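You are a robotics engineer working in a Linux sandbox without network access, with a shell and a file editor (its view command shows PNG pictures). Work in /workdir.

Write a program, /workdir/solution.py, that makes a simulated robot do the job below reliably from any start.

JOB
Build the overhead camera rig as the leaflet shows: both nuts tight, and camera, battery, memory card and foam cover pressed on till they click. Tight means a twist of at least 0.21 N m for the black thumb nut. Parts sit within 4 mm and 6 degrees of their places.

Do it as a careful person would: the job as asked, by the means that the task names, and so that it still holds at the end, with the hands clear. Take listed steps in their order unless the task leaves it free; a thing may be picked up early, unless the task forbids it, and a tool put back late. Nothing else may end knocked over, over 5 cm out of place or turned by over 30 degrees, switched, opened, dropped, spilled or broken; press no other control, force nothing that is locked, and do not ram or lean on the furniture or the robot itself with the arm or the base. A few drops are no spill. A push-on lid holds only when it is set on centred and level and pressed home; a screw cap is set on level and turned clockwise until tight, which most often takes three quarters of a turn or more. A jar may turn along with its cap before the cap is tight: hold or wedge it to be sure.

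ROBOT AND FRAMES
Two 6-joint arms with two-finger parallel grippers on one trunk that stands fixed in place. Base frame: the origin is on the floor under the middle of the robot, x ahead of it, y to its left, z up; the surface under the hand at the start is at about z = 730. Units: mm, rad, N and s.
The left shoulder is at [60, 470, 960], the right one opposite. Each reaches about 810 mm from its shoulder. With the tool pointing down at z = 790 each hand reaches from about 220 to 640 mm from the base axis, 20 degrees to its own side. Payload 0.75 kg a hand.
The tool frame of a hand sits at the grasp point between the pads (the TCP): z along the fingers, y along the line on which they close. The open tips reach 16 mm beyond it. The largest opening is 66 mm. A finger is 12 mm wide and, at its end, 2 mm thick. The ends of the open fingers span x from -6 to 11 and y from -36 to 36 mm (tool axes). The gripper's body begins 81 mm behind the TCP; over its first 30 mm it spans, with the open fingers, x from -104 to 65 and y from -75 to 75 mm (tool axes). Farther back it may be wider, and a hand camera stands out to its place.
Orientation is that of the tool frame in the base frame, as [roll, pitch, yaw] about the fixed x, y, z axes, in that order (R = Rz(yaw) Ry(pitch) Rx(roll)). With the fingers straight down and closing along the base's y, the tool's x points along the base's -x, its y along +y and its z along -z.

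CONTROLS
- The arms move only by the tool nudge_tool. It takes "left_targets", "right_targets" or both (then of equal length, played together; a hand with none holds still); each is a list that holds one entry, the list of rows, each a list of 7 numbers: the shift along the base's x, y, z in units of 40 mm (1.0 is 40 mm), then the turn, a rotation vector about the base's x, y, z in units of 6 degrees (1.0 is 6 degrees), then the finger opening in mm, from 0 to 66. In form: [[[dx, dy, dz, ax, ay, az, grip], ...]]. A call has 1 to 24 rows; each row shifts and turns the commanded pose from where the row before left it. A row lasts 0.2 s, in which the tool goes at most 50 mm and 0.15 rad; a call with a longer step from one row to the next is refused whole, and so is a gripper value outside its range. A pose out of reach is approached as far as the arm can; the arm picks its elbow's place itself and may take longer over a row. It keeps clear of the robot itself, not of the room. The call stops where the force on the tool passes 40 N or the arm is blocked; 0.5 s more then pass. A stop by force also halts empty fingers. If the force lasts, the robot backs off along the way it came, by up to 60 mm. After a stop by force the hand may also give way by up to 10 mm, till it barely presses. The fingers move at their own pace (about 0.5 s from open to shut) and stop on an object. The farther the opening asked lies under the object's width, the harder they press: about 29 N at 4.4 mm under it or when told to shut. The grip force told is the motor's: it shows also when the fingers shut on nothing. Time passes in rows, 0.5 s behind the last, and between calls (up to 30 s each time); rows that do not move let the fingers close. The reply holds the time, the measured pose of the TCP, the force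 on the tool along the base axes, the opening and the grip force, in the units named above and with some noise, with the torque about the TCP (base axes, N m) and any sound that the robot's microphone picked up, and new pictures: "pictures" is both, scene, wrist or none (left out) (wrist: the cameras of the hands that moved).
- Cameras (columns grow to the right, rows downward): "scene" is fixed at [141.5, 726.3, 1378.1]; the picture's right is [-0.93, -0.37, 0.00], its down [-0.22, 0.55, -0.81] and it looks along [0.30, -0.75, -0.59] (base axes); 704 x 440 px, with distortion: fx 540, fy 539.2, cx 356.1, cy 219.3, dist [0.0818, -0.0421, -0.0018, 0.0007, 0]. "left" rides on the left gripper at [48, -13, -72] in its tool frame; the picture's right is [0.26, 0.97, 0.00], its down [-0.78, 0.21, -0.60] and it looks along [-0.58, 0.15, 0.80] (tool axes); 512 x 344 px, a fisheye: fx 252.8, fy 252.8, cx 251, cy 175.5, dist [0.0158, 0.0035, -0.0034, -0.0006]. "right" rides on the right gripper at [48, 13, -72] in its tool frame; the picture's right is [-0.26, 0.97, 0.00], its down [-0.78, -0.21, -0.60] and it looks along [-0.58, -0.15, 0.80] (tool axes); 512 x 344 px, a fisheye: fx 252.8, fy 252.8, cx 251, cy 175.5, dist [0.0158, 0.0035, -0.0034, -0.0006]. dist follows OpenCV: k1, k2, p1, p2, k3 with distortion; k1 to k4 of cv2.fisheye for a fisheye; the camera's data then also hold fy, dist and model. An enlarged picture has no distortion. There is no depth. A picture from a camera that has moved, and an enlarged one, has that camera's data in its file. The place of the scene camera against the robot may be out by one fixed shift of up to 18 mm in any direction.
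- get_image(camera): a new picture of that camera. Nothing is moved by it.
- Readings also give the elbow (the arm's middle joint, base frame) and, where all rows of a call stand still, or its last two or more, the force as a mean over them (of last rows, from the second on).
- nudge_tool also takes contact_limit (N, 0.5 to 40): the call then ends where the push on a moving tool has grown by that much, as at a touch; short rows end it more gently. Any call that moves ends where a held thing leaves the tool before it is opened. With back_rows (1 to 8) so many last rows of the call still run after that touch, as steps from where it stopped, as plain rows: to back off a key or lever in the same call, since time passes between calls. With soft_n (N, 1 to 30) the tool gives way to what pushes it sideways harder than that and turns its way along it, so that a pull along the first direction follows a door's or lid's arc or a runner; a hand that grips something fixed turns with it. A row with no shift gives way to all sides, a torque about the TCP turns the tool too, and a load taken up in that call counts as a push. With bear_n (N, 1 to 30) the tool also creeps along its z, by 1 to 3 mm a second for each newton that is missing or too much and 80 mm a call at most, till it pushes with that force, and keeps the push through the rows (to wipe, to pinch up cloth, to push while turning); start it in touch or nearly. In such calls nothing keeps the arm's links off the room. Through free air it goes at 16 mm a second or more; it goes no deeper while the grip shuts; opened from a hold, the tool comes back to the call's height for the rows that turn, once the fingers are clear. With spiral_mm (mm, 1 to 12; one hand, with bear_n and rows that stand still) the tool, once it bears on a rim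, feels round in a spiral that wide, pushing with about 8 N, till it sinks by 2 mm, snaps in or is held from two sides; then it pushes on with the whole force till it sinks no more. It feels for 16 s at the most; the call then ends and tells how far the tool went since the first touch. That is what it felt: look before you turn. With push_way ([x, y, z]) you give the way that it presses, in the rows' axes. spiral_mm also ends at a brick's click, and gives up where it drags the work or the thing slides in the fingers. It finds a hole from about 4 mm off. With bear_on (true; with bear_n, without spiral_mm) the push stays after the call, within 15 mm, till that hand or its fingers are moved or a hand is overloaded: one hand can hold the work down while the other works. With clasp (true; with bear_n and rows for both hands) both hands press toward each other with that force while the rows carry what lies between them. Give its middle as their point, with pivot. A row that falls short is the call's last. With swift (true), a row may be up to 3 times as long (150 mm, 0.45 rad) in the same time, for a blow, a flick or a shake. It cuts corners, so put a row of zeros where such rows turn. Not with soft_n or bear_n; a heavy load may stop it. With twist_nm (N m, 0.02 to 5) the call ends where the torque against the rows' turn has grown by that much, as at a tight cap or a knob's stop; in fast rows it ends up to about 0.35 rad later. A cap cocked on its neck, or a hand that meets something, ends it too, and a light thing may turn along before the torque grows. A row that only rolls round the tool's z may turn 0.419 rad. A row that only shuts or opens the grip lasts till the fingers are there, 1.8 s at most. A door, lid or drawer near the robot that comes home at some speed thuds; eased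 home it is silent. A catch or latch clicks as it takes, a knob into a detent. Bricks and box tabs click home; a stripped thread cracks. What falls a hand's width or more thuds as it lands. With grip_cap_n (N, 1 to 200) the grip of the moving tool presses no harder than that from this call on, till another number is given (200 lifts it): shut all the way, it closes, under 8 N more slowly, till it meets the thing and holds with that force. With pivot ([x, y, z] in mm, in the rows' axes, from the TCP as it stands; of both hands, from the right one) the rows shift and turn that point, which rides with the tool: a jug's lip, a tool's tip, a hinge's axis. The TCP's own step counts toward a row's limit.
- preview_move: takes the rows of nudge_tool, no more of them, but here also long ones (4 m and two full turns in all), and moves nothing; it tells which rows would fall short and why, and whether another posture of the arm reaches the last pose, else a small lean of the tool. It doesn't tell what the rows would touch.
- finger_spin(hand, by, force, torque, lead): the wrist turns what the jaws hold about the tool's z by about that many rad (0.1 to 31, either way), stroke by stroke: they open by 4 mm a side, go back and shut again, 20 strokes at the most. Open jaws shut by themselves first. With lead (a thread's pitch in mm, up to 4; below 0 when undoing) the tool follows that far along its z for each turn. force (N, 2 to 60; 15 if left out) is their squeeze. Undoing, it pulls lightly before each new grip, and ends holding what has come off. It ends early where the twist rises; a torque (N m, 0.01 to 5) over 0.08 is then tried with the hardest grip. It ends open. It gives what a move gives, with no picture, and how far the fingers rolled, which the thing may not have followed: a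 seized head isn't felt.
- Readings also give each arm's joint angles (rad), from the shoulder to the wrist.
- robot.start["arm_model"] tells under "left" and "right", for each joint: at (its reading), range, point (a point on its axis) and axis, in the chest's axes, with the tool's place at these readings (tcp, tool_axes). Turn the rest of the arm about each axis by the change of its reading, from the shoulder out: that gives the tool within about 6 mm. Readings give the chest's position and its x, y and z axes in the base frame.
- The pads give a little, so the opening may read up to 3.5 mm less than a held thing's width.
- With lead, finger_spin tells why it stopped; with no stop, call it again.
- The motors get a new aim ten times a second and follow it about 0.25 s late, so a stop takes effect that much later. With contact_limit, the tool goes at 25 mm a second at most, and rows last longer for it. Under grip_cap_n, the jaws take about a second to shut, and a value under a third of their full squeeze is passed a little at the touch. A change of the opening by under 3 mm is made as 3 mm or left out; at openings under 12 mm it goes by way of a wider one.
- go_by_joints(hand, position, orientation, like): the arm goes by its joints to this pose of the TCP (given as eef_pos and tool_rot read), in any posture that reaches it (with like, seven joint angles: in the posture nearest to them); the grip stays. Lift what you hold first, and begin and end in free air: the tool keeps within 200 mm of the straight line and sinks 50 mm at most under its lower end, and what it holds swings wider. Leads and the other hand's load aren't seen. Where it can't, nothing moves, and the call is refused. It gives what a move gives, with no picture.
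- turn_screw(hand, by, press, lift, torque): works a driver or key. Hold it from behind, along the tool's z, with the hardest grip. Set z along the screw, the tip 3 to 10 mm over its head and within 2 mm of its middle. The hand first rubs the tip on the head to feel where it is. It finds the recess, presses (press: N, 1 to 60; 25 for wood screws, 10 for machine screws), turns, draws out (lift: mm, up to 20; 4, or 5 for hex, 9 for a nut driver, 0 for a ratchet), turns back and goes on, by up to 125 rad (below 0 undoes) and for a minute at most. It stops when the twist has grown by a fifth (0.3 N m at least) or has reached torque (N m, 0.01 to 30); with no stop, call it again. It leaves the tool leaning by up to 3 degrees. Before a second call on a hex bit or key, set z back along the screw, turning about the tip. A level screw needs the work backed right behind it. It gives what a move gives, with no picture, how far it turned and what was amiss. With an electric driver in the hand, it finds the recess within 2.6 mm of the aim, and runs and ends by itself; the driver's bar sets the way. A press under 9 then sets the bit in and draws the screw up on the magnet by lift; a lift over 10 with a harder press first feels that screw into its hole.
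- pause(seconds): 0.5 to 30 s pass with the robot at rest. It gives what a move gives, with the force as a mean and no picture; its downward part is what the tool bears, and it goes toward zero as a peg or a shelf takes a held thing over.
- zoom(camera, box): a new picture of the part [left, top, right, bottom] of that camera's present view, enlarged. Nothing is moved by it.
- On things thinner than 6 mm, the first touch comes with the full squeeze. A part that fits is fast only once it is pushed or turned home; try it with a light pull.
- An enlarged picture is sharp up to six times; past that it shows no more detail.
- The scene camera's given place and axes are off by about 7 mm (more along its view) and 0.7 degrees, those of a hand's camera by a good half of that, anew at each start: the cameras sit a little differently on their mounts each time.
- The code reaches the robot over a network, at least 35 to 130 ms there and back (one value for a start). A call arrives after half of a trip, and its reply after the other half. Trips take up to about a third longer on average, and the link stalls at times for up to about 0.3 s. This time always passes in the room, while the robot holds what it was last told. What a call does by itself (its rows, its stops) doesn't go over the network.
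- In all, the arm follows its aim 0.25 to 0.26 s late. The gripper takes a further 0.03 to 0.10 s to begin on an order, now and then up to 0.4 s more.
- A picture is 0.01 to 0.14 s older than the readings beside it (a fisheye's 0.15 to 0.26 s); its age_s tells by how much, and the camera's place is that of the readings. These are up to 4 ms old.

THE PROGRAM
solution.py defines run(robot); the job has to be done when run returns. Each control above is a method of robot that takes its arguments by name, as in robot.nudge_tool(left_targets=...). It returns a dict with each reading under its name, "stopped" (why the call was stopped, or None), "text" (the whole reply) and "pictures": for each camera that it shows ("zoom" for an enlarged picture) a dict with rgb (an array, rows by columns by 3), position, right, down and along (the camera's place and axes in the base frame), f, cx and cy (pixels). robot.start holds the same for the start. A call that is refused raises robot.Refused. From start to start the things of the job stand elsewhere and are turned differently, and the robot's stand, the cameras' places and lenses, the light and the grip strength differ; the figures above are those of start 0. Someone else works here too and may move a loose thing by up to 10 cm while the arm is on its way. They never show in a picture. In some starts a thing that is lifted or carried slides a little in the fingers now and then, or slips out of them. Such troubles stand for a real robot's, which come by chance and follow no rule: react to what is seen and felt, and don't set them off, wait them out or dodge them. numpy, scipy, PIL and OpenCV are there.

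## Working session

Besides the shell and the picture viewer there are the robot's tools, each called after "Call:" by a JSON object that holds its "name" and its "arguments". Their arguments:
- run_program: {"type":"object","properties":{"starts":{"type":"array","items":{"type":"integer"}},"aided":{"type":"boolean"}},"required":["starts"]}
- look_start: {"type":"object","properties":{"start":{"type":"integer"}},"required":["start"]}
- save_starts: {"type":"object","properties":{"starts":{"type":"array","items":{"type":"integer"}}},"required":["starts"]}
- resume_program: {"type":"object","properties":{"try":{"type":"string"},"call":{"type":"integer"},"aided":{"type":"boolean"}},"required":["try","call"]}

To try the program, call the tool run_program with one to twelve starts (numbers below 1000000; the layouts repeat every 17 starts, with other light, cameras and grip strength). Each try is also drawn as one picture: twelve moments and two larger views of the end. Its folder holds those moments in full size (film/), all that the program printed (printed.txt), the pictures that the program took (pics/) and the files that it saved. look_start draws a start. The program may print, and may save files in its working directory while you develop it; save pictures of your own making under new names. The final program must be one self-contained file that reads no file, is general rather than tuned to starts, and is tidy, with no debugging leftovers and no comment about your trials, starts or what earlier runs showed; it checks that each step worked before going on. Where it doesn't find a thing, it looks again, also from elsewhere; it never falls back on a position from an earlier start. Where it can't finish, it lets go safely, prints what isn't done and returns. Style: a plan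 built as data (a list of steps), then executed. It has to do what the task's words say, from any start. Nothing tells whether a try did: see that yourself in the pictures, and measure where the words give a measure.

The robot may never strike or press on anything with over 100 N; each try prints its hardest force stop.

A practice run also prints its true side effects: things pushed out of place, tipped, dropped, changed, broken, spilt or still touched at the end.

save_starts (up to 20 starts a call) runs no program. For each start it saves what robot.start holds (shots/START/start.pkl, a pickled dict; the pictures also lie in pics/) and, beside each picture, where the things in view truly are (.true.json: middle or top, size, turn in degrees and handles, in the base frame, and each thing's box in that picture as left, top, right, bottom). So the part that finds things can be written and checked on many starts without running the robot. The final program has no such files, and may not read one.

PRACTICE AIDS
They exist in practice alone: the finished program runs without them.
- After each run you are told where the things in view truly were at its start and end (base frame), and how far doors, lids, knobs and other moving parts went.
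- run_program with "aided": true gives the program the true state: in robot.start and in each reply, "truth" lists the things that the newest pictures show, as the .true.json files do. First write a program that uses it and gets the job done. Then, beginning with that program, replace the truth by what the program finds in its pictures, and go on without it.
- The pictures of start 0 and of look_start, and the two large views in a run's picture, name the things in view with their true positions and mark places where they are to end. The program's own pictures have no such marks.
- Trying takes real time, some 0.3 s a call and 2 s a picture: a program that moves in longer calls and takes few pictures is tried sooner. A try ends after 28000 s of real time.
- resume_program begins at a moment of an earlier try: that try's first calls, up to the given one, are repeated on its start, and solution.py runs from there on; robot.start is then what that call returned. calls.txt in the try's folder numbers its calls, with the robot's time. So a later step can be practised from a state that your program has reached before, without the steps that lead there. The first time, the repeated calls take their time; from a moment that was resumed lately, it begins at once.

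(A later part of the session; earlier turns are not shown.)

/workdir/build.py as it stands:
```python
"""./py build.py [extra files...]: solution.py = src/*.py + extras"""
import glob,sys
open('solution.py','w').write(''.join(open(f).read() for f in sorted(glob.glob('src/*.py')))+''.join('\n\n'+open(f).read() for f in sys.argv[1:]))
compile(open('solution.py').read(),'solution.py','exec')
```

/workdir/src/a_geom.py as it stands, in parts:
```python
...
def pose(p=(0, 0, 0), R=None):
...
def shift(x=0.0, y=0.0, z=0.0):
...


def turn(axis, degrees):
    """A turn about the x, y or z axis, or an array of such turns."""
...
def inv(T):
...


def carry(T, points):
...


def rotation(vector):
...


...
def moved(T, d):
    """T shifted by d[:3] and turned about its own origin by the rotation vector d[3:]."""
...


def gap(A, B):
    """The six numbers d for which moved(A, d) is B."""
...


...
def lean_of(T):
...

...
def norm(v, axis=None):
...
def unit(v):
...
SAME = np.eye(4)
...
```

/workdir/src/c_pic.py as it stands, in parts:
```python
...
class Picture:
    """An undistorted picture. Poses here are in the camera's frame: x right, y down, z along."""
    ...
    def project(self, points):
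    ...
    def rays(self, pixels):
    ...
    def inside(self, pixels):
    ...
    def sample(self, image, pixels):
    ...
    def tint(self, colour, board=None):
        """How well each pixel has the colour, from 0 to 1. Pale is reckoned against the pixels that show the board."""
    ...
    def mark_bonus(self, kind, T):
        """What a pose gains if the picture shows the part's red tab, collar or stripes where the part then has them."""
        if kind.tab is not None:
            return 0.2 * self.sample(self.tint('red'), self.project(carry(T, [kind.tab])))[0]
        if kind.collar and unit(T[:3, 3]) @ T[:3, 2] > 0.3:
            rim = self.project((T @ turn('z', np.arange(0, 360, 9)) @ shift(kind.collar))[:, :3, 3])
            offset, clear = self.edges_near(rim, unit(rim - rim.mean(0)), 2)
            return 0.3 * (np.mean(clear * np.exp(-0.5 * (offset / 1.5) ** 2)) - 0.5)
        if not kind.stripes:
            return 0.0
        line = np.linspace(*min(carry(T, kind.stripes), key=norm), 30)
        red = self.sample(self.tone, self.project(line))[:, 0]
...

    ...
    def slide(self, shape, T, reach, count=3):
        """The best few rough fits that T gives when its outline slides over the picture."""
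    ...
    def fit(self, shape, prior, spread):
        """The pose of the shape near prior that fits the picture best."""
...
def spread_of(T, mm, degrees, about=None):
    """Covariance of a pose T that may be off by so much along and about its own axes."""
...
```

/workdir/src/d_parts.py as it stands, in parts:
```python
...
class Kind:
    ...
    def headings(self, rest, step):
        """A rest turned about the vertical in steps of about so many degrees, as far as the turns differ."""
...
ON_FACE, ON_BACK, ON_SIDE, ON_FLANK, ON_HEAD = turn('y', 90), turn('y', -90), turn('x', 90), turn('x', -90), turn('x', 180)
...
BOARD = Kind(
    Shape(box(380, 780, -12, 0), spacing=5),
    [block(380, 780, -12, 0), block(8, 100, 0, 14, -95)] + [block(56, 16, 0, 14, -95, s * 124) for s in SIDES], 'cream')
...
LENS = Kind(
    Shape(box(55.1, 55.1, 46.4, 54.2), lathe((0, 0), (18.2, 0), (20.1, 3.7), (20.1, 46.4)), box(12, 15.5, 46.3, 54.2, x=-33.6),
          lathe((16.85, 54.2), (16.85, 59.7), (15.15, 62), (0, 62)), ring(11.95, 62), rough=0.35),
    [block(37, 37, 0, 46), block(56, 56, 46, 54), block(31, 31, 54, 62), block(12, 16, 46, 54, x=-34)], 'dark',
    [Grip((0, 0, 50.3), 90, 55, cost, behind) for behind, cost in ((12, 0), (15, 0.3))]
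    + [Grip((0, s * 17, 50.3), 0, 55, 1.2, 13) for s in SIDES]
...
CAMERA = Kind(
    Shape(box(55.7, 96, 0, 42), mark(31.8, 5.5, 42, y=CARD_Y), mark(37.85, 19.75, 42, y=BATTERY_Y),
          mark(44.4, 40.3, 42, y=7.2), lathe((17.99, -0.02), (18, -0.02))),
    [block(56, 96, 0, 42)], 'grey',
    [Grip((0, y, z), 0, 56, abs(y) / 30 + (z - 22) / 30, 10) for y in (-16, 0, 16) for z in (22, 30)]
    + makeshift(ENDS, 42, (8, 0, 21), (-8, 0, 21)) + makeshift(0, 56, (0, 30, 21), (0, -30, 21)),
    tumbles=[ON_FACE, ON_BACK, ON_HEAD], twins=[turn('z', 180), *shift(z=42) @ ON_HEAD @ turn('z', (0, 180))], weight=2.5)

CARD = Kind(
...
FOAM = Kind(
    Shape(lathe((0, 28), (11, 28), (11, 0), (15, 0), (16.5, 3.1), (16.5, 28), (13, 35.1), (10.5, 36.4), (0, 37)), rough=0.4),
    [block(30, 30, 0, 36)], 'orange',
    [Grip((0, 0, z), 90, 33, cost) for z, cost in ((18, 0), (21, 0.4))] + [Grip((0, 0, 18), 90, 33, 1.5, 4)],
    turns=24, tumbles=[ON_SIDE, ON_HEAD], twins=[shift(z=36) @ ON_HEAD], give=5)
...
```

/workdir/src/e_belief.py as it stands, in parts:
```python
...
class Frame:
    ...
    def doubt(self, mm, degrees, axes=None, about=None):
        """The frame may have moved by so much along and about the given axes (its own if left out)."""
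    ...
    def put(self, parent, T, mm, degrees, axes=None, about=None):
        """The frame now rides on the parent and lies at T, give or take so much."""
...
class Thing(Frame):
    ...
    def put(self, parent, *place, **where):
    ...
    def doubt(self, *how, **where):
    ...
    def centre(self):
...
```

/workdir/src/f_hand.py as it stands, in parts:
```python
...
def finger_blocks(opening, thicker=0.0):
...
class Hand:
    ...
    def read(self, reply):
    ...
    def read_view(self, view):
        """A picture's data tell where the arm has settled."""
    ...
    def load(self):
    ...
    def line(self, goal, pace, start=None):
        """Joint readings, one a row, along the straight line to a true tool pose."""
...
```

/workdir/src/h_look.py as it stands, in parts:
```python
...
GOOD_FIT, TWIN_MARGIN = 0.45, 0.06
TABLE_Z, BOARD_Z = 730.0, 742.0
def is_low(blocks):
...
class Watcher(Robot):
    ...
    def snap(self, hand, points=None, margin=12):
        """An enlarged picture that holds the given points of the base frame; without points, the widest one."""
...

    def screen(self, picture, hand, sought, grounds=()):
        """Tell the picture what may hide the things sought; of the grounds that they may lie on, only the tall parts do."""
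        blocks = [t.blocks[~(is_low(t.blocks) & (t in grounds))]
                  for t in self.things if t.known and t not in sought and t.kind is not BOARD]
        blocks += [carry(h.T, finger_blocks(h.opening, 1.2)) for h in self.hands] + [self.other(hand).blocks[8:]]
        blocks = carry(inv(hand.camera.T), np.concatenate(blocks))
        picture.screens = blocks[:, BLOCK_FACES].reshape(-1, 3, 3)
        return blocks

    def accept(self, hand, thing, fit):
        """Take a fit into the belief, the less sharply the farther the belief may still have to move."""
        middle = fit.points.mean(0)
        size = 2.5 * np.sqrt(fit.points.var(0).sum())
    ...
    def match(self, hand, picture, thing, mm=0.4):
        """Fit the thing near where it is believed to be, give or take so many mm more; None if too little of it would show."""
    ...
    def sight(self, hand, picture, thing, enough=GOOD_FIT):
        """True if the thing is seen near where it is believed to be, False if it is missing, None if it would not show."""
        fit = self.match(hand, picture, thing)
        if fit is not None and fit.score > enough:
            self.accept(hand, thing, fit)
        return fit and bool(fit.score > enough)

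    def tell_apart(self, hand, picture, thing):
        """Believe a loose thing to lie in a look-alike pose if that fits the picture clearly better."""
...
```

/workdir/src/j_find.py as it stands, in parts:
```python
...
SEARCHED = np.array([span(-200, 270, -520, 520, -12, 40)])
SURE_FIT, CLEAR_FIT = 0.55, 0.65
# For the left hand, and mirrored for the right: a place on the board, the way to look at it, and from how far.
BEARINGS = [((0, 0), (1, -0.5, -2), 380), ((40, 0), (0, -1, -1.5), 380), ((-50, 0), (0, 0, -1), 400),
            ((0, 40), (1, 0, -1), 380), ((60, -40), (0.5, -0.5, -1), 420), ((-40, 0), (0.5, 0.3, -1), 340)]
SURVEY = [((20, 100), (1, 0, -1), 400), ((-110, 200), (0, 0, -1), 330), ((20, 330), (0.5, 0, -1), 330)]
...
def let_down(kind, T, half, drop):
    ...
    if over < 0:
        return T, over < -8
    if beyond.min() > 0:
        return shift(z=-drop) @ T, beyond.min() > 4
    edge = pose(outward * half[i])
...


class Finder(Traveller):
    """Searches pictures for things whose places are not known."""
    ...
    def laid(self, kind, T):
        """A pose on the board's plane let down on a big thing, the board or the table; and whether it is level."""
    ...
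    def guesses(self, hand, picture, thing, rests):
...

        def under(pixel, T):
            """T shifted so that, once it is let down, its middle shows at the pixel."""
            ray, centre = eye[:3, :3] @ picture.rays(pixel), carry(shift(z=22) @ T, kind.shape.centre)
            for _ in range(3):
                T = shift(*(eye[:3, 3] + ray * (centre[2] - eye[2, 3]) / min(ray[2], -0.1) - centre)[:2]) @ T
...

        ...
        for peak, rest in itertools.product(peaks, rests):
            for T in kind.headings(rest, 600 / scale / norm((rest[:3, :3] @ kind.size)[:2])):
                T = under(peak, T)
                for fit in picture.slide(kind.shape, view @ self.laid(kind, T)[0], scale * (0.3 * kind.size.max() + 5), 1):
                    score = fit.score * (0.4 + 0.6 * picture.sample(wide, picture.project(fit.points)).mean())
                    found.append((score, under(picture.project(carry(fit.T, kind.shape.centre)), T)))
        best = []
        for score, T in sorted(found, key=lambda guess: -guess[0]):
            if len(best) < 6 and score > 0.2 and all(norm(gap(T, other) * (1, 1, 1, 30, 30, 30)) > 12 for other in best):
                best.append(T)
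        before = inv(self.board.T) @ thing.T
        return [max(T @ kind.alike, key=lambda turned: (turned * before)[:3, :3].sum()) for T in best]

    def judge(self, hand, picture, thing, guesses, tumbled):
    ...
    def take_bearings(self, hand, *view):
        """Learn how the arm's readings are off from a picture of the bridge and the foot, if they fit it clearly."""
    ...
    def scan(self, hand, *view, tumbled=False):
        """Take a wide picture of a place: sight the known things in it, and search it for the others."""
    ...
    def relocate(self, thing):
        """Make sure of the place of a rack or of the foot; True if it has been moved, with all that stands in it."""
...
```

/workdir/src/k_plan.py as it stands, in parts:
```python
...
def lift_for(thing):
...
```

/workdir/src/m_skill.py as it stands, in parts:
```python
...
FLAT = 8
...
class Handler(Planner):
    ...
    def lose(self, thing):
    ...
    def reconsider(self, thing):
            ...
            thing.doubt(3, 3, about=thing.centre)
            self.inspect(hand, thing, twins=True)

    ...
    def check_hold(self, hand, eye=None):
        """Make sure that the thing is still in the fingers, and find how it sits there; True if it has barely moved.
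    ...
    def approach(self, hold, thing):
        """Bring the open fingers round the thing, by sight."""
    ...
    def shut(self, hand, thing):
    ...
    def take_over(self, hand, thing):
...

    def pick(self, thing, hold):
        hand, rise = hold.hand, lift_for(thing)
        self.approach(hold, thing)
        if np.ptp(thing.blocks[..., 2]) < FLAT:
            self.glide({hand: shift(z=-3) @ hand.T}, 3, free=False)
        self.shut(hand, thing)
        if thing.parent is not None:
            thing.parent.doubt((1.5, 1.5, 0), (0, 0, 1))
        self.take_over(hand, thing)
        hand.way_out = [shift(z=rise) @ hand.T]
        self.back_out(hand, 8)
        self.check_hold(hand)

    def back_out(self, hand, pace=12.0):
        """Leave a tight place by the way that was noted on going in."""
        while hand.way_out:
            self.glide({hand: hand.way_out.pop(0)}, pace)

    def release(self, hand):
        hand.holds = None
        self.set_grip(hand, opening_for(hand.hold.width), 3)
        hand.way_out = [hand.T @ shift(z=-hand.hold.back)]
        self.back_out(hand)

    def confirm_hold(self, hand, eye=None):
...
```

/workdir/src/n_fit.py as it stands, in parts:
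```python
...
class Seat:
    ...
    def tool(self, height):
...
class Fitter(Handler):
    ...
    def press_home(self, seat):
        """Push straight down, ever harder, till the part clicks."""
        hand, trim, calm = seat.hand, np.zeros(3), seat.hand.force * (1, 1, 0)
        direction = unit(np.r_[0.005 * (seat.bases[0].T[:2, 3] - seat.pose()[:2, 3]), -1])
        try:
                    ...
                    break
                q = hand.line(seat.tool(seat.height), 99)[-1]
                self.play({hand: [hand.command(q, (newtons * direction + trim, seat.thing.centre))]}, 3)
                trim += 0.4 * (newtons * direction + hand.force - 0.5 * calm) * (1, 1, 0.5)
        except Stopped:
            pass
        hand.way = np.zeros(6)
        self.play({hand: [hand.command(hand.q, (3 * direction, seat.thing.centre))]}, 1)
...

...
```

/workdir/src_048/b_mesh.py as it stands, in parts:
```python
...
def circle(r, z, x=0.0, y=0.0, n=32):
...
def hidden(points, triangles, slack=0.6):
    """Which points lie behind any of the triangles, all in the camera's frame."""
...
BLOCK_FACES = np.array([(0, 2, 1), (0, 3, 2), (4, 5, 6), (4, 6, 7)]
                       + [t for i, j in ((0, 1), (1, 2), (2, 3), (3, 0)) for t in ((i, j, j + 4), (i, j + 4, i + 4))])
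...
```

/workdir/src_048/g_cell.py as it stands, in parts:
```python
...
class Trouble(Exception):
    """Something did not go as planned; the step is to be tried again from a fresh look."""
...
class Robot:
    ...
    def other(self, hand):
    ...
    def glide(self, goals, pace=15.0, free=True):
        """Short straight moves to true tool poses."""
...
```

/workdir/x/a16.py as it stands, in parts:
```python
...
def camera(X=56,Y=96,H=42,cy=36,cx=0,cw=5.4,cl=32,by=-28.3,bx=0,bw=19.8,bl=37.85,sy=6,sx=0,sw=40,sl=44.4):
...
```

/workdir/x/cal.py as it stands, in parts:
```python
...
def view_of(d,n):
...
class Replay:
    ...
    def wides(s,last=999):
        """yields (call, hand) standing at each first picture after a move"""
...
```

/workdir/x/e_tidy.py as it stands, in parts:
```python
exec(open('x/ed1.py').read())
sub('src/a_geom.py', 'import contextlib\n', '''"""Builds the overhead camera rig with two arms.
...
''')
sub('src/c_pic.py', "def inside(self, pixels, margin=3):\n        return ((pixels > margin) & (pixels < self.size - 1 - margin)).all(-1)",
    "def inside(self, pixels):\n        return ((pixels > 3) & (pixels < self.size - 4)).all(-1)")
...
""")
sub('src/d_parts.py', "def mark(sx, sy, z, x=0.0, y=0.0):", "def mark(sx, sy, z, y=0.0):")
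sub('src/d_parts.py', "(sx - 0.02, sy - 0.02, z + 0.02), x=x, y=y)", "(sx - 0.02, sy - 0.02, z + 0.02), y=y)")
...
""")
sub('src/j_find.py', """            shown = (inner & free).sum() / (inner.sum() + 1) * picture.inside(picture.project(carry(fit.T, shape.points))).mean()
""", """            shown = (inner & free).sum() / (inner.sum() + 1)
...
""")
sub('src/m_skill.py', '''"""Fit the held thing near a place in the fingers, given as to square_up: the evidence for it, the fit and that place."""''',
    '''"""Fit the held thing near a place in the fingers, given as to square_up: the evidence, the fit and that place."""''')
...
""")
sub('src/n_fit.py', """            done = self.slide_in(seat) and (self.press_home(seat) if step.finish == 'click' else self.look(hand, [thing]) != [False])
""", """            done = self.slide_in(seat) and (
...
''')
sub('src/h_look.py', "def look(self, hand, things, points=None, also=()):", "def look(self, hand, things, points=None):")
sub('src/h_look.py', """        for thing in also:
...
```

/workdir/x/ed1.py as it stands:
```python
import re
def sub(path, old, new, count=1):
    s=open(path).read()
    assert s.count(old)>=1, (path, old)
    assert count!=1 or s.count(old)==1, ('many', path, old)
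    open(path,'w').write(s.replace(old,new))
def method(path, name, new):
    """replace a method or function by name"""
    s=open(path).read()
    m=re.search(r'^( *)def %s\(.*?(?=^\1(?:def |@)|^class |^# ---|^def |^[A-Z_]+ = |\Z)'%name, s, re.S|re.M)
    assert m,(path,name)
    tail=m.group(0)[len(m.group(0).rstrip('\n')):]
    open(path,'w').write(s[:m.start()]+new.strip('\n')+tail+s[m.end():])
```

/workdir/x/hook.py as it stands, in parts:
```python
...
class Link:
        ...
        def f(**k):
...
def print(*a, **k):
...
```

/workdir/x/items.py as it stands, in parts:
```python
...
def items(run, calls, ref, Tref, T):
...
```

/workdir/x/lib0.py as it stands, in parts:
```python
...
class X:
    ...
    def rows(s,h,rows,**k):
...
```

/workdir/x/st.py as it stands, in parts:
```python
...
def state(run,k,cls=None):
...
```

```bash
cd /workdir && grep -n "^def hidden" -A22 src/b_mesh.py; sed -n 20,60p x/cal.py; cat x/inject.py; cat x/t_search.py | head -50
```

```text
82:def hidden(points, triangles, slack=0.6):
83-    """Which points lie behind any of the triangles, all in the camera's frame."""
84-    a, b, c = triangles[:, 0], triangles[:, 1], triangles[:, 2]
85-    planes = np.stack([np.cross(b, c), np.cross(c, a), np.cross(a, b)])
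86-    volume = (planes[0] * a).sum(1)
87-    front = volume < -1e-6
88-    planes = (planes[:, front] / volume[front, None]).astype(np.float32)
89-    nearer = (points - slack * unit(points)).astype(np.float32)
90-    u, v, w = (nearer @ p.T for p in planes)
91-    return ((np.minimum(np.minimum(u, v), w) > 1e-5) & (u + v + w > 1)).any(1)
92-
93-
94-# ---------------------------------------------------------------- blocks (convex bodies of 8 corners)
95-
96-BLOCK_FACES = np.array([(0, 2, 1), (0, 3, 2), (4, 5, 6), (4, 6, 7)]
97-                       + [t for i, j in ((0, 1), (1, 2), (2, 3), (3, 0)) for t in ((i, j, j + 4), (i, j + 4, i + 4))])
98-BLOCK_EDGES = np.array([(1, -1, -1, 1, 1, -1, -1, 1), (1, 1, -1, -1, 1, 1, -1, -1), (-1, -1, -1, -1, 1, 1, 1, 1)], np.float32)
99-NO_BLOCKS = np.zeros((0, 8, 3))
100-FAR = 30.0
101-
102-
103-def block(sx, sy, z0, z1, x=0.0, y=0.0):
104-    return np.r_[rect(sx, sy, z0, x, y), rect(sx, sy, z1, x, y)]
        return {'pictures':{'zoom':best}}
    def wides(s,last=999):
        """yields (call, hand) standing at each first picture after a move"""
        fresh=False; rows=[r for r in s.R if r[1] not in('lag',)]
        for i,r in enumerate(rows):
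            if r[0]>last: return
            if r[1]!='view': s.w.take(dict(r[3],text='')); fresh=True; continue
            if not fresh: continue
            fresh=False; s.n=r[0]; h=getattr(s.w,r[2]); s.more=[]
            for q in rows[i+1:]:
                if q[1]!='view': break
                s.more.append(q[0])
            if s.n<5: s.w.check_mount(h)
            else: yield s.n,h
DIRS=sorted(glob.glob('runs/044_start*'))
class INJ: armed = False; steps = None; rng = None; unfound = 0
_mount, _drive, _carry_out = Fitter.mount, Robot.drive, carry_out
def mount(self, step):
    if INJ.steps is None:
        INJ.rng = np.random.default_rng(int(abs(self.robot.start['left_eef_pos'][0]) * 10) + int(abs(self.robot.start['right_eef_pos'][2]) * 10) * 7919)
        INJ.steps = OPT.get('drops') or [int(INJ.rng.choice([2, 3, 4, 5, 6, 7, 8, 8, 9, 9])), int(INJ.rng.choice([10, 11, 13, 15, 16, 17, 18, 19, 20]))]
        say('INJECT', INJ.steps)
    k = [s.name for s in PLAN].index(step.name) + 2
    if k in INJ.steps: INJ.steps.remove(k); INJ.armed = True; INJ.unfound = 0
    try: return _mount(self, step)
    except Trouble as e:
        INJ.unfound += 'does not show in its place' in str(e)
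        if INJ.unfound >= 2: INJ.unfound = 0; raise Lost('not found')
        raise
def drive(self, hand, qs):
    if INJ.armed and hand.holds and len(qs) >= 4:
        INJ.armed = False; k = min(int(INJ.rng.integers(5, 13)), len(qs) - 2); grip = hand.grip
        _drive(self, hand, qs[:k]); say('DROP', hand.holds.name, r1(hand.holds.centre), 'row', k, 'of', len(qs))
        hand.grip = min(hand.hold.width + 16, 66)
        try: _drive(self, hand, qs[k:k + 3])
        except Stopped: pass
        self.set_grip(hand, grip, 4)
        raise Stopped('injected')
    return _drive(self, hand, qs)
def carry_out(rig, action, *a):
    if a and any(b not in rig.built for b in a[0].bases): say('SKIPPED', a[0].name); return
    try: return _carry_out(rig, action, *a)
    except Lost as e:
        say('GAVE UP', a and a[0].name, e); _print('gave up', a and a[0].name)
        os.makedirs('state', exist_ok=True); Saver(open('state/%d.pkl' % (100 + D.calls), 'wb')).dump((rig, 0, D.calls, D.t))
        if not a or (a[0].kind in (POST, BRIDGE)): raise
        for t in rig.things:
            if t.kind is a[0].kind and not t.built and not t.known: t.built = True
        with contextlib.suppress(Trouble): rig.recover(0)
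_lose = Handler.lose
def lose(self, thing): say('  lose', thing.name); _lose(self, thing)
_plan = Planner.plan
def plan(self, thing, *a):
    t = time.process_time(); r = _plan(self, thing, *a); say('  plan', thing.name, '%.1f' % r[0], r[1], 'cpu %.0f' % (time.process_time() - t))
    if r[0] > 40: Saver(open('state/%d.pkl' % (100 + D.calls), 'wb')).dump((self, 0, D.calls, D.t))
    return r
Fitter.mount, Robot.drive, Handler.lose, Planner.plan = mount, drive, lose, plan
ATTEMPTS = 8
def print(*a, **k):
    if 'file' in k: _print(*a, **k)
    else: say('PRINT', *a)
exec(open('x/sh.py').read())
NAMES={'post':'post','diffuser':'diffuser','microphone':'micro','memory card':'card','battery':'battery','light panel':'panel','nut':'nut'}
only=[a for a in sys.argv[1:] if not a.isdigit()]; starts=[int(a) for a in sys.argv[1:] if a.isdigit()] or STARTS
ims=[]
for s in starts:
    res={}
    for i,(side,b,view,truth,near) in enumerate(shots(s)):
        w=unpack(b); w.foot.built=True; w.setbacks=1; hand=[h for h in w.hands if h.side==side][0]; hand.read_view(view); pic=Picture(view)
        for t in sorted(w.things,key=lambda t:t not in (w.bridge,w.foot)):
            if t.known and not any(t.rides_on(h) for h in w.hands): w.sight(hand,pic,t,SURE_FIT)
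        done=set()
        for t in w.things:
            if t.known or t.kind in done or t.name not in NAMES or (only and not any(o in t.name for o in only)): continue
            done.add(t.kind)
            if t.name=='microphone' and s in (100,102,115): continue
            T=[u for u in truth if NAMES[t.name] in u['name'] and 'rack' not in u['name'] and 'foam' not in u['name']]
            J=w.judge(hand,pic,t,[(g,None) for g in w.guesses(hand,pic,t,t.kind.steady)],True)
            if not J or J[0][0]<SURE_FIT-0.1:
                for u in T: res.setdefault((t.name,tuple(np.round(u['centre']).astype(int)),u.get('tilt')),[]).append('.')
                continue
            c=carry(hand.camera.T@J[0][2].T,t.kind.shape.centre)
            u=min(T,key=lambda u:norm(u['centre']-c),default=None); d=norm(u['centre']-c) if u else 999
            if d>25:
                res.setdefault((t.name,'FALSE',0),[]).append('%d:%.2f'%(i,J[0][0])); ims.append(draw(pic,[(t.kind.shape,J[0][2].T)])); continue
            txt='%d:%.2f/%d'%(i,J[0][0],d)+'L'*J[0][3]
            for name,cc,rgb,f,mid,camT in near:
                if norm(cc-u['centre'])<1:
                    close=Picture(dict(rgb=rgb,f=f,cx=mid[0],cy=mid[1]))
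                    K=w.judge_close(hand,close,t,J) if hasattr(w,'judge_close') else w.judge(hand,close,t,(lambda g:g+[g[0]@tw for tw in t.kind.twins])([(T_,f_.T) for wo,T_,f_,_ in J[:4] if wo>J[0][0]-0.2]),True)
                    if K:
                        P=hand.camera.T@K[0][2].T
                        txt+='>%.2f/%d/t%d'%(K[0][0],norm(carry(P,t.kind.shape.centre)-cc),np.degrees(np.arccos(np.clip(P[2,2],-1,1))))
                        txt+='L'*K[0][3]+'(lev %.2f mark %.2f/%.2f)'%(max([k[0] for k in K if not k[3]],default=0),close.mark_bonus(t.kind,K[0][2].T),close.mark_bonus(t.kind,K[0][2].T@t.kind.twins[0]) if len(t.kind.twins) else 0)
                        if K[0][0]<0.6: ims.append(draw(close,[(t.kind.shape,K[0][2].T)]))
                    else: txt+='>none'
            res.setdefault((t.name,tuple(np.round(u['centre']).astype(int)),u.get('tilt')),[]).append(txt)
    for k,v in sorted(res.items(),key=str): print(s,k[0],*[np.array(x).tolist() for x in k[1:]],' '.join(v))
if ims: grid(ims[:18],6,out='v/m%d.png'%starts[0],scale=0.6)
```

```bash
cd /workdir && rm -rf src_049 && cp -r src src_049 && cat > x/e_50.py <<'EOF'
exec(open('x/ed1.py').read())
method('src/h_look.py','screen','''
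    def screen(self, picture, hand, sought, grounds=()):
        """Tell the picture what may hide the things sought; of the grounds that they may lie on, only the tall parts do.
        Gives the blocks of all that but the board, which only hides what lies beside it."""
        others = [t for t in self.things if t.known and t not in sought]
        blocks = [t.blocks[~(is_low(t.blocks) & (t in grounds))] for t in others if t.kind is not BOARD]
        blocks += [carry(h.T, finger_blocks(h.opening, 1.2)) for h in self.hands] + [self.other(hand).blocks[8:]]
        slabs = [t.blocks[:1] - (0, 0, 3) for t in others if t.kind is BOARD]
        blocks = carry(inv(hand.camera.T), np.concatenate(slabs + blocks))
        picture.screens = blocks[:, BLOCK_FACES].reshape(-1, 3, 3)
        return blocks[len(slabs):]
''')
sub('src/j_find.py', "    if beyond.min() > 0:\n", "    if beyond.min() > -4:\n")
method('src/m_skill.py','inspect','''
    def inspect(self, hand, thing, critical=False):
        """Look at a thing close by; if it is not there, it is lost. A critical look tells a loose thing from
        its look-alike poses, and for some setbacks asks for a sure fit."""
        critical = critical and thing.parent is None and not thing.built
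        for _ in range(2):
            picture = self.snap(hand, thing.blocks.reshape(-1, 3))
            if critical:
                self.tell_apart(hand, picture, thing)
            if self.sight(hand, picture, thing, SURE_FIT if critical and self.setbacks < 3 else GOOD_FIT) is not False:
                return
            thing.doubt(4, 4, about=thing.centre)
        carried_off = (thing.built or thing.support is not thing) and self.relocate(thing.support)
        if not (carried_off or thing.built or thing.parent in self.hands):
            self.lose(thing)
        raise Trouble('the %s is not as it was' % thing.name)
''')
sub('src/m_skill.py', "twins=True", "critical=True", 2)
method('src/m_skill.py','pick','''
    def pick(self, thing, hold):
        """Take a thing and lift it clear; if it mostly stays behind, sliding in the fingers, put it back."""
        hand, rise = hold.hand, lift_for(thing)
        self.approach(hold, thing)
        if np.ptp(thing.blocks[..., 2]) < FLAT:
            self.glide({hand: shift(z=-3) @ hand.T}, 3, free=False)
        self.shut(hand, thing)
        parent, place, bottom = thing.parent, thing.T, thing.blocks[..., 2].min()
        if parent is not None:
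            parent.doubt((1.5, 1.5, 0), (0, 0, 1))
        self.take_over(hand, thing)
        grasp, hand.way_out = inv(thing.local), [shift(z=rise) @ hand.T]
        self.back_out(hand, 8)
        if self.check_hold(hand):
            return
        risen = thing.blocks[..., 2].min() - bottom
        if risen < rise / 2 and norm((inv(thing.local) - grasp)[:3, 3]) > 8:
            self.glide({hand: shift(*(place - thing.T)[:2, 3], -risen - 1) @ hand.T}, 4, free=False)
            thing.put(parent, place, 1.5, 1.5)
            self.release(hand)
            raise Trouble('the %s slid in the fingers' % thing.name)
        self.glide({hand: shift(z=max(rise - risen, 0)) @ hand.T}, 8)
''')
sub('src/h_look.py', """        fit = self.match(hand, picture, thing)
        if fit is not None and fit.score > enough:
""", """        fit, enough = self.match(hand, picture, thing), enough - 0.06 * (thing.built and self.setbacks > 0)
        if fit is not None and fit.score > enough:
""")
sub('src/n_fit.py', '''        """Push straight down, ever harder, till the part clicks."""
        hand, trim, calm = seat.hand, np.zeros(3), seat.hand.force * (1, 1, 0)
''', '''        """Push straight down, ever harder, till the part clicks; the hand is righted as far as it gives way."""
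        hand, trim, righting, calm = seat.hand, np.zeros(3), np.zeros(6), seat.hand.force * (1, 1, 0)
''')
sub('src/n_fit.py', '''                q = hand.line(seat.tool(seat.height), 99)[-1]
''', '''                q = hand.line(moved(seat.tool(seat.height), righting), 99)[-1]
''')
sub('src/n_fit.py', '''                trim += 0.4 * (newtons * direction + hand.force - 0.5 * calm) * (1, 1, 0.5)
''', '''                trim += 0.4 * (newtons * direction + hand.force - 0.5 * calm) * (1, 1, 0.5)
                askew = gap(hand.T, seat.tool(seat.height))[3:]
                righting[3:] += 0.8 * unit(askew) * max(norm(askew) - 0.018, 0)
''')
sub('src/c_pic.py', """            return 0.2 * self.sample(self.tint('red'), self.project(carry(T, [kind.tab])))[0]
""", """            tab = carry(T, [kind.tab])
            exposed = not hidden(tab, np.concatenate([carry(T, kind.shape.triangles), self.screens]), 6)[0]
            return 0.3 * self.sample(self.tint('red'), self.project(tab))[0] - 0.1 * exposed
""")
EOF
./py x/e_50.py && ./py build.py && cat > x/t_tab.py <<'EOF'
exec(open('x/cal.py').read())
d='runs/049_start142'; R=pickle.load(open(d+'/rows.pkl','rb'))
for n in (1052,1069,1073):
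    r=[r for r in R if r[0]==n and r[1]=='view'][0]
    T=[v for k,v in r[3].items() if k.startswith('camera')][0]
    p=Picture(view_of(d,n)); fit=p.fit(CAMERA.shape,T,spread_of(T,1.5,1)); T=fit.T
    v,u=np.nonzero(p.tint('red')>0.6); rays=p.rays(np.c_[u,v])@T[:3,:3]; eye=inv(T)[:3,3]
    P=eye+rays*((-27.85-eye[0])/rays[:,:1]); P=P[(P[:,2]>0)&(abs(P[:,1])<20)]
    print(n,r[2],fit.score,len(P) and (np.percentile(P,1,0),np.percentile(P,99,0)))
EOF
./py x/t_tab.py
```

```text
1052 right 0.7468387367172554 (array([-27.85,  -6.19,   1.56]), array([-27.85,   6.13,  14.09]))
1069 right 0.7753018571661663 (array([-27.85,  -6.1 ,   1.66]), array([-27.85,   6.35,  14.23]))Traceback (most recent call last):
  File "/workdir/x/t_tab.py", line 4, in <module>
    r=[r for r in R if r[0]==n and r[1]=='view'][0]
      ~~~~~~~~~~~~~~~~~~~~~~~~~~~~~~~~~~~~~~~~~~^^^
IndexError: list index out of range
```

```bash
cd /workdir && cat > x/e_51.py <<'EOF'
exec(open('x/ed1.py').read())
sub('src/c_pic.py', """            exposed = not hidden(tab, np.concatenate([carry(T, kind.shape.triangles), self.screens]), 6)[0]
            return 0.3 * self.sample(self.tint('red'), self.project(tab))[0] - 0.1 * exposed
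""", """            red = self.sample(self.tint('red'), self.project(tab))[0]
            covered = hidden(tab, np.concatenate([carry(T, kind.shape.triangles), self.screens]), 3.5)[0]
            return 0.2 * red - (0 if covered or not self.inside(self.project(tab))[0] else 0.1 * (1 - red))
""")
sub('src/d_parts.py', "twins=[turn('z', 180), *shift(z=42) @ ON_HEAD @ turn('z', (0, 180))], weight=2.5)",
    "twins=[turn('z', 180), *shift(z=42) @ ON_HEAD @ turn('z', (0, 180))],\n    tab=(-26.9, 0, 8), weight=2.5)")
EOF
./py x/e_51.py && ./py build.py && cat > x/t_tab2.py <<'EOF'
exec(open('x/cal.py').read())
import re
for d in sorted(glob.glob('runs/049_*')):
    R=pickle.load(open(d+'/rows.pkl','rb')); L=open(d+'/log.txt').read().splitlines(); out=[]
    for i,l in enumerate(L):
        if ' pick camera' in l:
            l2=next(x for x in L[i:] if 'look' in x); n=int(l2.split()[1][1:])
            r=[r for r in R if r[0]==n and r[1]=='view'][0]
            T=[v for k,v in r[3].items() if k.startswith('camera')][0]; p=Picture(view_of(d,n))
            fs=[p.fit(CAMERA.shape,T@tw,spread_of(T@tw,2.5,1)*2) for tw in (SAME,*CAMERA.twins)]
            out.append('%d: '%n+' '.join('%.2f%+.2f'%(f.score,p.mark_bonus(CAMERA,f.T)) for f in fs))
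    print(d[-3:],' | '.join(out),flush=True)
EOF
./py x/t_tab2.py
```

```text
141 774: 0.73+0.00 0.52+0.00 0.63+0.00 0.63+0.00
142 744: 0.81+0.00 0.48+0.00 0.53+0.00 0.53+0.00 | 764: 0.71+0.00 0.72+0.00 0.37+0.00 0.37+0.00 | 1016: 0.52+0.00 0.71+0.00 0.66+0.00 0.66+0.00 | 1019: 0.73+0.00 0.46+0.00 0.63+0.00 0.63+0.00 | 1034: 0.72+0.00 0.56+0.00 0.70+0.00 0.71+0.00 | 1419: 0.71+0.00 0.57+0.00 0.72+0.00 0.73+0.00 | 1559: 0.73+0.00 0.55+0.00 0.70+0.00 0.70+0.00
143 682: 0.79+0.00 0.48+0.00 0.53+0.00 0.54+0.00
144 741: 0.74+0.00 0.44+0.00 0.60+0.00 0.59+0.00 | 759: 0.77+0.00 0.51+0.00 0.63+0.00 0.62+0.00
145 734: 0.78+0.00 0.54+0.00 0.62+0.00 0.62+0.00
146 782: 0.73+0.00 0.52+0.00 0.64+0.00 0.64+0.00 | 798: 0.76+0.00 0.53+0.00 0.64+0.00 0.64+0.00
147 727: 0.66+0.00 0.54+0.00 0.61+0.00 0.61+0.00
148 860: 0.75+0.00 0.48+0.00 0.59+0.00 0.60+0.00 | 876: 0.79+0.00 0.51+0.00 0.64+0.00 0.63+0.00
149 770: 0.76+0.00 0.47+0.00 0.52+0.00 0.53+0.00
150 713: 0.71+0.00 0.55+0.00 0.62+0.00 0.62+0.00
151 749: 0.77+0.00 0.44+0.00 0.55+0.00 0.56+0.00
152 773: 0.71+0.00 0.46+0.00 0.60+0.00 0.59+0.00 | 791: 0.76+0.00 0.51+0.00 0.67+0.00 0.67+0.00
```

```bash
cd /workdir && grep -l "Replay(" x/*.py; cat > x/t_sv.py <<'EOF'
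"""replay the survey of runs with the present code, and compare with what the run believed"""
exec(open('x/cal.py').read())
for a in sys.argv[1:]:
    d='runs/'+a; ref=state(d,1); last=pickle.Unpickler
    end=int(next(l for l in open(d+'/log.txt') if 'STEP 1 ' in l).split()[1][1:])
    L=open(d+'/log.txt').read().splitlines()
    scans=[int(l.split()[1][1:]) for l in L if ' scan ' in l]
    r=Replay(d,Fitter); w=r.w
    for n,h in r.wides(end):
        w.overview=lambda hand,*a,w=w: w.snap(hand)
        if all(x.bearings>=2 for x in w.hands) : w.scan(h)
        else: w.take_bearings(h)
    out=[]
    for t,u in zip(w.things,ref.things):
        e=norm(t.centre-u.centre); tl=np.degrees(np.arccos(np.clip(t.T[:3,2]@u.T[:3,2],-1,1)))
        if not t.known or e>3 or tl>6 or t.kind is FOAM or (t.kind in (CAMERA,LENS) and t.T[:3,0]@u.T[:3,0]<0.9): out.append('%s known %s %s lean %.0f (was %s lean %.0f)'%(t.name,t.known,t.centre.round(),lean_of(t.T),u.centre.round(),lean_of(u.T)))
    print(a,out,flush=True)
EOF
sed -i "s/r=Replay(d,Fitter); w=r.w/r=Replay(d,Fitter); w=r.w\n    for h in w.hands: h.bearings=0/" x/t_sv.py; (timeout 500 ./py x/t_sv.py 049_start148 048_start131 048_start132 049_start152 > /tmp/a.txt 2>&1 & timeout 500 ./py x/t_sv.py 049_start142 049_start144 049_start146 049_start147 > /tmp/b.txt 2>&1; wait; cat /tmp/a.txt /tmp/b.txt)
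```

```text
x/t_cal.py
x/t_pan.py
049_start148 ['foam cover known True [ 449. -427.  750.] lean 90 (was [ 450. -428.  753.] lean 67)']
048_start131 ['foam cover known True [ 450. -427.  754.] lean 70 (was [ 450. -428.  754.] lean 70)']
048_start132 ['foam cover known True [ 338. -479.  755.] lean 16 (was [ 338. -480.  753.] lean 14)']
049_start152 ['foam cover known True [ 369. -310.  761.] lean 0 (was [ 369. -310.  761.] lean 0)']
049_start142 ['light panel known False [16.  0. 25.] lean 0 (was [430. 406. 761.] lean 11)', 'foam cover known True [ 382. -386.  761.] lean 0 (was [ 382. -386.  761.] lean 0)']
049_start144 ['foam cover known True [ 382. -376.  760.] lean 0 (was [ 382. -376.  760.] lean 0)', 'nut known True [ 501. -434.  738.] lean 0 (was [ 500. -431.  742.] lean 3)']
049_start146 ['foam cover known True [ 384. -304.  760.] lean 0 (was [ 384. -304.  760.] lean 0)']
049_start147 ['foam cover known True [ 381. -437.  746.] lean 90 (was [ 381. -437.  746.] lean 90)']
```

```bash
cd /workdir && cat > x/t_foam.py <<'EOF'
exec(open('x/cal.py').read())
ims=[]
for d,k,n in (('runs/049_start148',20,1035),('runs/049_start148',1,26),('runs/048_start132',20,890),('runs/049_start147',20,None)):
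    w=state(d,k,Fitter); t=next(t for t in w.things if t.kind is FOAM); R=pickle.load(open(d+'/rows.pkl','rb'))
    if n is None:
        L=open(d+'/log.txt').read().splitlines(); i=next(i for i,l in enumerate(L) if 'pick foam' in l); n=int(next(x for x in L[i:] if 'look' in x).split()[1][1:])
    v=view_of(d,n); h=w.right; h.q=None; h.read([r for r in R if r[1] in('nudge_tool','go_by_joints') and r[0]<n][-1][3]); h.read_view(v); p=Picture(v); w.screen(p,h,[t])
    rng=np.random.default_rng(0); res=[]
    for i in range(60):
        Rm=Rotation.random(random_state=i).as_matrix() if i>8 else rotation(rng.normal(0,0.2,3))
        T=inv(h.camera.T)@pose(t.centre-Rm@FOAM.shape.centre,Rm)
        f=p.fit(FOAM.shape,T,spread_of(T,4,12,carry(T,FOAM.shape.centre))); res.append((f.score,h.camera.T@f.T,f))
    res.sort(key=lambda r:-r[0])
    print(d,n,'board edge y',carry(w.board.T,(t.centre[0]-w.board.T[0,3],-390,0)))
    for s,T,f in res[:4]: print('   %.2f'%s,carry(T,FOAM.shape.centre).round(1),'axis',T[:3,2].round(2),'low %.1f'%carry(T,FOAM.shape.points)[:,2].min())
    im=p.rgb[...,::-1].copy()
    for u,v in p.project(res[0][2].points).round().astype(int): cv2.circle(im,(u,v),1,(0,255,0),-1)
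    ims.append(cv2.resize(im[::-1,::-1],(320,320)))
cv2.imwrite('v/m1.png',np.hstack(ims))
EOF
./py x/t_foam.py
```

```text
runs/049_start148 1035 board edge y [ 446.51 -414.17  741.99]
   0.86 [ 452.5 -431.9  749.1] axis [-0.  0.  1.] low 730.5
   0.86 [ 452.5 -431.9  749. ] axis [-0.  0.  1.] low 730.5
   0.85 [ 452.5 -431.9  749. ] axis [-0.  0.  1.] low 730.4
   0.85 [ 452.5 -431.9  749. ] axis [-0.  0.  1.] low 730.4
runs/049_start148 26 board edge y [ 445.82 -414.2   741.8 ]
   0.74 [ 450.  -430.5  750.7] axis [ 0.01 -0.01  1.  ] low 732.0
   0.74 [ 450.3 -431.1  750.2] axis [ 0.01 -0.01  1.  ] low 731.6
   0.74 [ 451.  -432.2  749.2] axis [ 0. -0.  1.] low 730.6
   0.73 [ 450.7 -431.8  749.6] axis [ 0. -0.  1.] low 731.0
runs/048_start132 890 board edge y [ 338.92 -466.17  740.74]
   0.87 [ 336.7 -481.3  747.8] axis [ 0.02 -0.01  1.  ] low 729.0
   0.87 [ 336.7 -481.3  747.9] axis [ 0.02 -0.01  1.  ] low 729.1
   0.86 [ 336.7 -481.3  747.7] axis [ 0.02 -0.01  1.  ] low 729.0
   0.86 [ 336.7 -481.3  747.9] axis [ 0.02 -0.01  1.  ] low 729.1
runs/049_start147 880 board edge y [ 386.53 -401.67  741.3 ]
   0.75 [ 381.3 -436.   746.3] axis [ 0.07 -0.98 -0.19] low 728.3
   0.72 [ 381.1 -432.5  747. ] axis [0.   0.82 0.57] low 724.1
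   0.71 [ 381.  -432.6  746.8] axis [-0.02  0.8   0.59] low 723.7
   0.70 [ 381.2 -432.5  747.2] axis [0.01 0.84 0.54] low 724.6
```

View /workdir/v/m1.png

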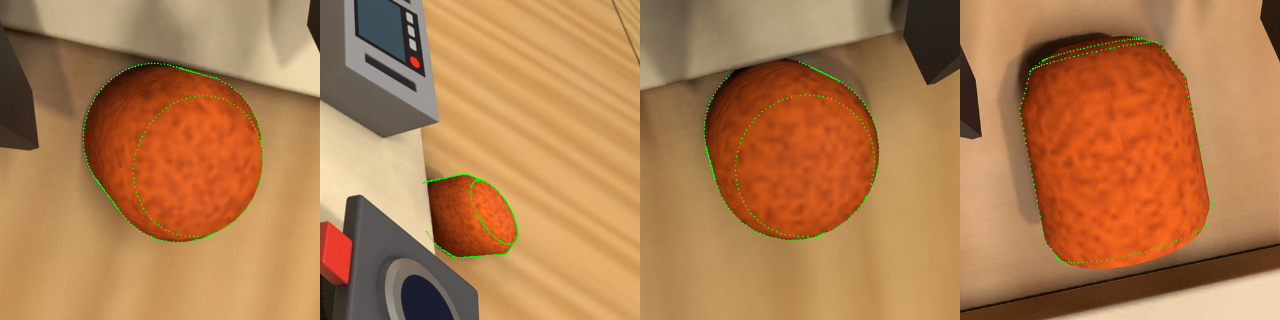

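```bash
cd /workdir && cat > x/t_foam2.py <<'EOF'
exec(open('x/cal.py').read())
_j=Finder.judge
def judge(s,hand,pic,thing,guesses,tumbled):
    r=_j(s,hand,pic,thing,guesses,tumbled)
    if thing.kind is FOAM:
        print(' judge',len(guesses),[ (carry(s.board.T@s.laid(FOAM,T)[0],FOAM.shape.centre).round().tolist(),round(lean_of(s.laid(FOAM,T)[0]))) for T,_ in guesses])
        for wo,T,f,l in r: P=hand.camera.T@f.T; print('    %.2f/%.2f'%(wo,f.score),carry(P,FOAM.shape.centre).round(),round(lean_of(P)),l)
    return r
Finder.judge=judge
sys.argv=['','049_start148','048_start132']
exec(open('x/t_sv.py').read().split('\n',2)[2])
EOF
./py x/t_foam2.py
```

```text
 judge 6 [([333.0, 276.0, 759.0], 90), ([335.0, 275.0, 759.0], 90), ([341.0, 286.0, 759.0], 90), ([343.0, 287.0, 759.0], 90), ([337.0, 276.0, 761.0], 0), ([337.0, 276.0, 761.0], 180)]
 judge 6 [([448.0, -422.0, 747.0], 90), ([450.0, -432.0, 752.0], 112), ([451.0, -429.0, 754.0], 67), ([449.0, -428.0, 754.0], 84), ([449.0, -422.0, 747.0], 90), ([444.0, -430.0, 753.0], 92)]
    0.68/0.66 [ 448. -427.  750.] 92 False
    0.63/0.55 [ 451. -431.  753.] 112 False
    0.53/0.56 [ 454. -429.  752.] 67 False
    0.51/0.55 [ 448. -426.  753.] 77 False
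    0.42/0.52 [ 446. -435.  753.] 85 False
    0.36/0.50 [ 450. -422.  747.] 90 False
 judge 5 [([448.0, -422.0, 747.0], 90), ([450.0, -432.0, 752.0], 112), ([451.0, -429.0, 754.0], 67), ([449.0, -428.0, 754.0], 84), ([449.0, -423.0, 747.0], 90)]
    0.58/0.55 [ 448. -427.  750.] 91 False
    0.54/0.49 [ 450. -429.  752.] 89 False
    0.52/0.50 [ 450. -429.  754.] 115 False
    0.40/0.46 [ 453. -427.  754.] 65 False
    0.37/0.42 [ 450. -429.  750.] 75 False
049_start148 ['foam cover known True [ 449. -427.  750.] lean 90 (was [ 450. -428.  753.] lean 67)']
 judge 0 []
 judge 4 [([351.0, -477.0, 755.0], 86), ([351.0, -471.0, 746.0], 90), ([356.0, -477.0, 755.0], 86), ([349.0, -469.0, 746.0], 90)]
 judge 0 []
 judge 6 [([337.0, -480.0, 753.0], 91), ([337.0, -480.0, 753.0], 67), ([337.0, -480.0, 753.0], 91), ([338.0, -483.0, 752.0], 114), ([337.0, -479.0, 756.0], 24), ([335.0, -475.0, 746.0], 90)]
    0.74/0.69 [ 337. -479.  753.] 19 False
    0.70/0.66 [ 337. -481.  754.] 113 False
    0.68/0.66 [ 337. -480.  753.] 61 False
    0.67/0.66 [ 337. -480.  749.] 83 False
    0.60/0.66 [ 339. -477.  752.] 96 False
    0.47/0.53 [ 332. -483.  754.] 93 False
 judge 5 [([337.0, -479.0, 756.0], 24), ([338.0, -483.0, 752.0], 114), ([337.0, -480.0, 753.0], 67), ([335.0, -475.0, 746.0], 90), ([337.0, -479.0, 755.0], 156)]
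    0.78/0.84 [ 337. -482.  751.] 22 False
    0.50/0.62 [ 337. -481.  753.] 64 False
    0.44/0.51 [ 337. -483.  751.] 110 False
048_start132 ['foam cover known True [ 338. -479.  755.] lean 16 (was [ 338. -480.  753.] lean 14)']
```

```bash
cd /workdir && cat > x/e_52.py <<'EOF'
exec(open('x/ed1.py').read())
sub('src/j_find.py', '''        def under(pixel, T):
            """T shifted so that, once it is let down, its middle shows at the pixel."""
            ray, centre = eye[:3, :3] @ picture.rays(pixel), carry(shift(z=22) @ T, kind.shape.centre)
''', '''        def under(pixel, T, height):
            """T shifted so that, once it is let down on a ground of about that height, its middle shows at the pixel."""
            ray, centre = eye[:3, :3] @ picture.rays(pixel), carry(shift(z=height) @ T, kind.shape.centre)
''')
sub('src/j_find.py', '''            for T in kind.headings(rest, 600 / scale / norm((rest[:3, :3] @ kind.size)[:2])):
                T = under(peak, T)
                for fit in picture.slide(kind.shape, view @ self.laid(kind, T)[0], scale * (0.3 * kind.size.max() + 5), 1):
                    score = fit.score * (0.4 + 0.6 * picture.sample(wide, picture.project(fit.points)).mean())
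                    found.append((score, under(picture.project(carry(fit.T, kind.shape.centre)), T)))
        best = []
        for score, T in sorted(found, key=lambda guess: -guess[0]):
            if len(best) < 6 and score > 0.2 and all(norm(gap(T, other) * (1, 1, 1, 30, 30, 30)) > 12 for other in best):
                best.append(T)
        before = inv(self.board.T) @ thing.T
        return [max(T @ kind.alike, key=lambda turned: (turned * before)[:3, :3].sum()) for T in best]
''', '''            heights = GROUND_HEIGHTS[:1 + (np.ptp([under(peak, rest, z) for z in GROUND_HEIGHTS], axis=0).max() > 1)]
            for height, T in itertools.product(heights, kind.headings(rest, 600 / scale / norm((rest[:3, :3] @ kind.size)[:2]))):
                T = under(peak, T, height)
                for fit in picture.slide(kind.shape, view @ self.laid(kind, T)[0], scale * (0.3 * kind.size.max() + 5), 1):
                    score = fit.score * (0.4 + 0.6 * picture.sample(wide, picture.project(fit.points)).mean())
                    found.append((score, under(picture.project(carry(fit.T, kind.shape.centre)), T, height)))
        best = []
        for score, T in sorted(found, key=lambda guess: -guess[0]):
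            lying = self.laid(kind, T)[0]
            if len(best) < 6 and score > 0.2 and all(norm(gap(lying, other) * (1, 1, 1, 30, 30, 30)) > 12 for _, other in best):
                best.append((T, lying))
        before = inv(self.board.T) @ thing.T
        return [max(T @ kind.alike, key=lambda turned: (turned * before)[:3, :3].sum()) for T, _ in best]
''')
sub('src/j_find.py', "SURE_FIT, CLEAR_FIT = 0.55, 0.65\n", "SURE_FIT, CLEAR_FIT = 0.55, 0.65\n# The highest and the lowest ground that a thing may lie on, from the board's top.\nGROUND_HEIGHTS = (22, TABLE_Z - BOARD_Z)\n")
sub('src/j_find.py', "    if beyond.min() > -4:\n", "    if beyond.min() > -5:\n")
EOF
./py x/e_52.py && ./py build.py && ./py x/t_foam2.py
```

```text
 judge 6 [([333.0, 276.0, 759.0], 90), ([335.0, 275.0, 759.0], 90), ([341.0, 286.0, 759.0], 90), ([343.0, 287.0, 759.0], 90), ([337.0, 276.0, 761.0], 0), ([337.0, 276.0, 761.0], 180)]
 judge 6 [([450.0, -430.0, 748.0], 0), ([451.0, -432.0, 747.0], 90), ([449.0, -433.0, 755.0], 160), ([448.0, -422.0, 747.0], 90), ([454.0, -438.0, 747.0], 90), ([450.0, -432.0, 752.0], 112)]
    0.90/0.83 [ 451. -431.  749.] 6 False
    0.69/0.67 [ 451. -431.  747.] 90 False
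    0.68/0.66 [ 448. -427.  750.] 92 False
    0.64/0.59 [ 453. -436.  746.] 90 False
    0.63/0.55 [ 451. -431.  753.] 112 False
    0.29/0.38 [ 453. -436.  756.] 163 False
 judge 2 [([450.0, -430.0, 748.0], 0), ([450.0, -430.0, 747.0], 180)]
    0.90/0.77 [ 451. -431.  749.] 0 False
    0.63/0.56 [ 451. -431.  742.] 174 False
049_start148 ['foam cover known True [ 452. -432.  748.] lean 0 (was [ 450. -428.  753.] lean 67)']
 judge 0 []
 judge 4 [([352.0, -477.0, 755.0], 86), ([352.0, -471.0, 746.0], 90), ([356.0, -477.0, 755.0], 86), ([349.0, -469.0, 746.0], 90)]
 judge 0 []
 judge 6 [([338.0, -479.0, 756.0], 24), ([338.0, -481.0, 753.0], 91), ([338.0, -487.0, 746.0], 90), ([338.0, -482.0, 753.0], 67), ([338.0, -489.0, 746.0], 90), ([338.0, -481.0, 753.0], 91)]
    0.74/0.70 [ 338. -479.  754.] 19 False
    0.72/0.63 [ 338. -488.  745.] 96 False
    0.66/0.64 [ 338. -481.  753.] 61 False
    0.60/0.66 [ 340. -478.  752.] 95 False
    0.55/0.60 [ 339. -484.  745.] 96 False
    0.49/0.54 [ 332. -484.  754.] 94 False
 judge 5 [([338.0, -479.0, 756.0], 24), ([338.0, -489.0, 746.0], 90), ([338.0, -482.0, 753.0], 67), ([338.0, -481.0, 753.0], 91), ([338.0, -479.0, 755.0], 156)]
    0.73/0.79 [ 338. -482.  754.] 22 False
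    0.50/0.62 [ 338. -483.  753.] 64 False
    0.46/0.52 [ 338. -487.  749.] 95 False
    0.45/0.55 [ 339. -479.  752.] 89 False
048_start132 ['board known True [455. -79. 736.] lean 0 (was [454. -76. 736.] lean 0)', 'foot known True [563. -72. 770.] lean 0 (was [562. -69. 770.] lean 0)', 'light panel known True [485. 257. 767.] lean 0 (was [482. 260. 767.] lean 0)', 'light panel known True [485. 166. 767.] lean 0 (was [483. 169. 767.] lean 0)', 'sleeve known True [330. 150. 760.] lean 0 (was [328. 152. 760.] lean 0)', 'sleeve known True [290. 300. 760.] lean 0 (was [287. 302. 760.] lean 0)', 'foam cover known True [ 337. -481.  755.] lean 16 (was [ 338. -480.  753.] lean 14)', 'post rack known True [581. 211. 756.] lean 0 (was [578. 215. 756.] lean 0)', 'post known True [582. 252. 854.] lean 1 (was [579. 255. 854.] lean 1)', 'post known True [581. 171. 854.] lean 0 (was [579. 175. 854.] lean 0)', 'diffuser rack known True [355. 247. 754.] lean 0 (was [353. 249. 754.] lean 0)', 'diffuser known True [355. 273. 777.] lean 1 (was [353. 275. 778.] lean 1)', 'diffuser known True [355. 223. 778.] lean 1 (was [353. 225. 778.] lean 1)', 'tray known True [ 580. -369.  750.] lean 0 (was [ 580. -366.  750.] lean 0)', 'microphone known True [ 580. -319.  784.] lean 1 (was [ 579. -316.  784.] lean 0)', 'memory card known True [ 580. -369.  766.] lean 0 (was [ 580. -366.  766.] lean 0)', 'battery known True [ 580. -419.  770.] lean 0 (was [ 580. -416.  770.] lean 0)']
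```

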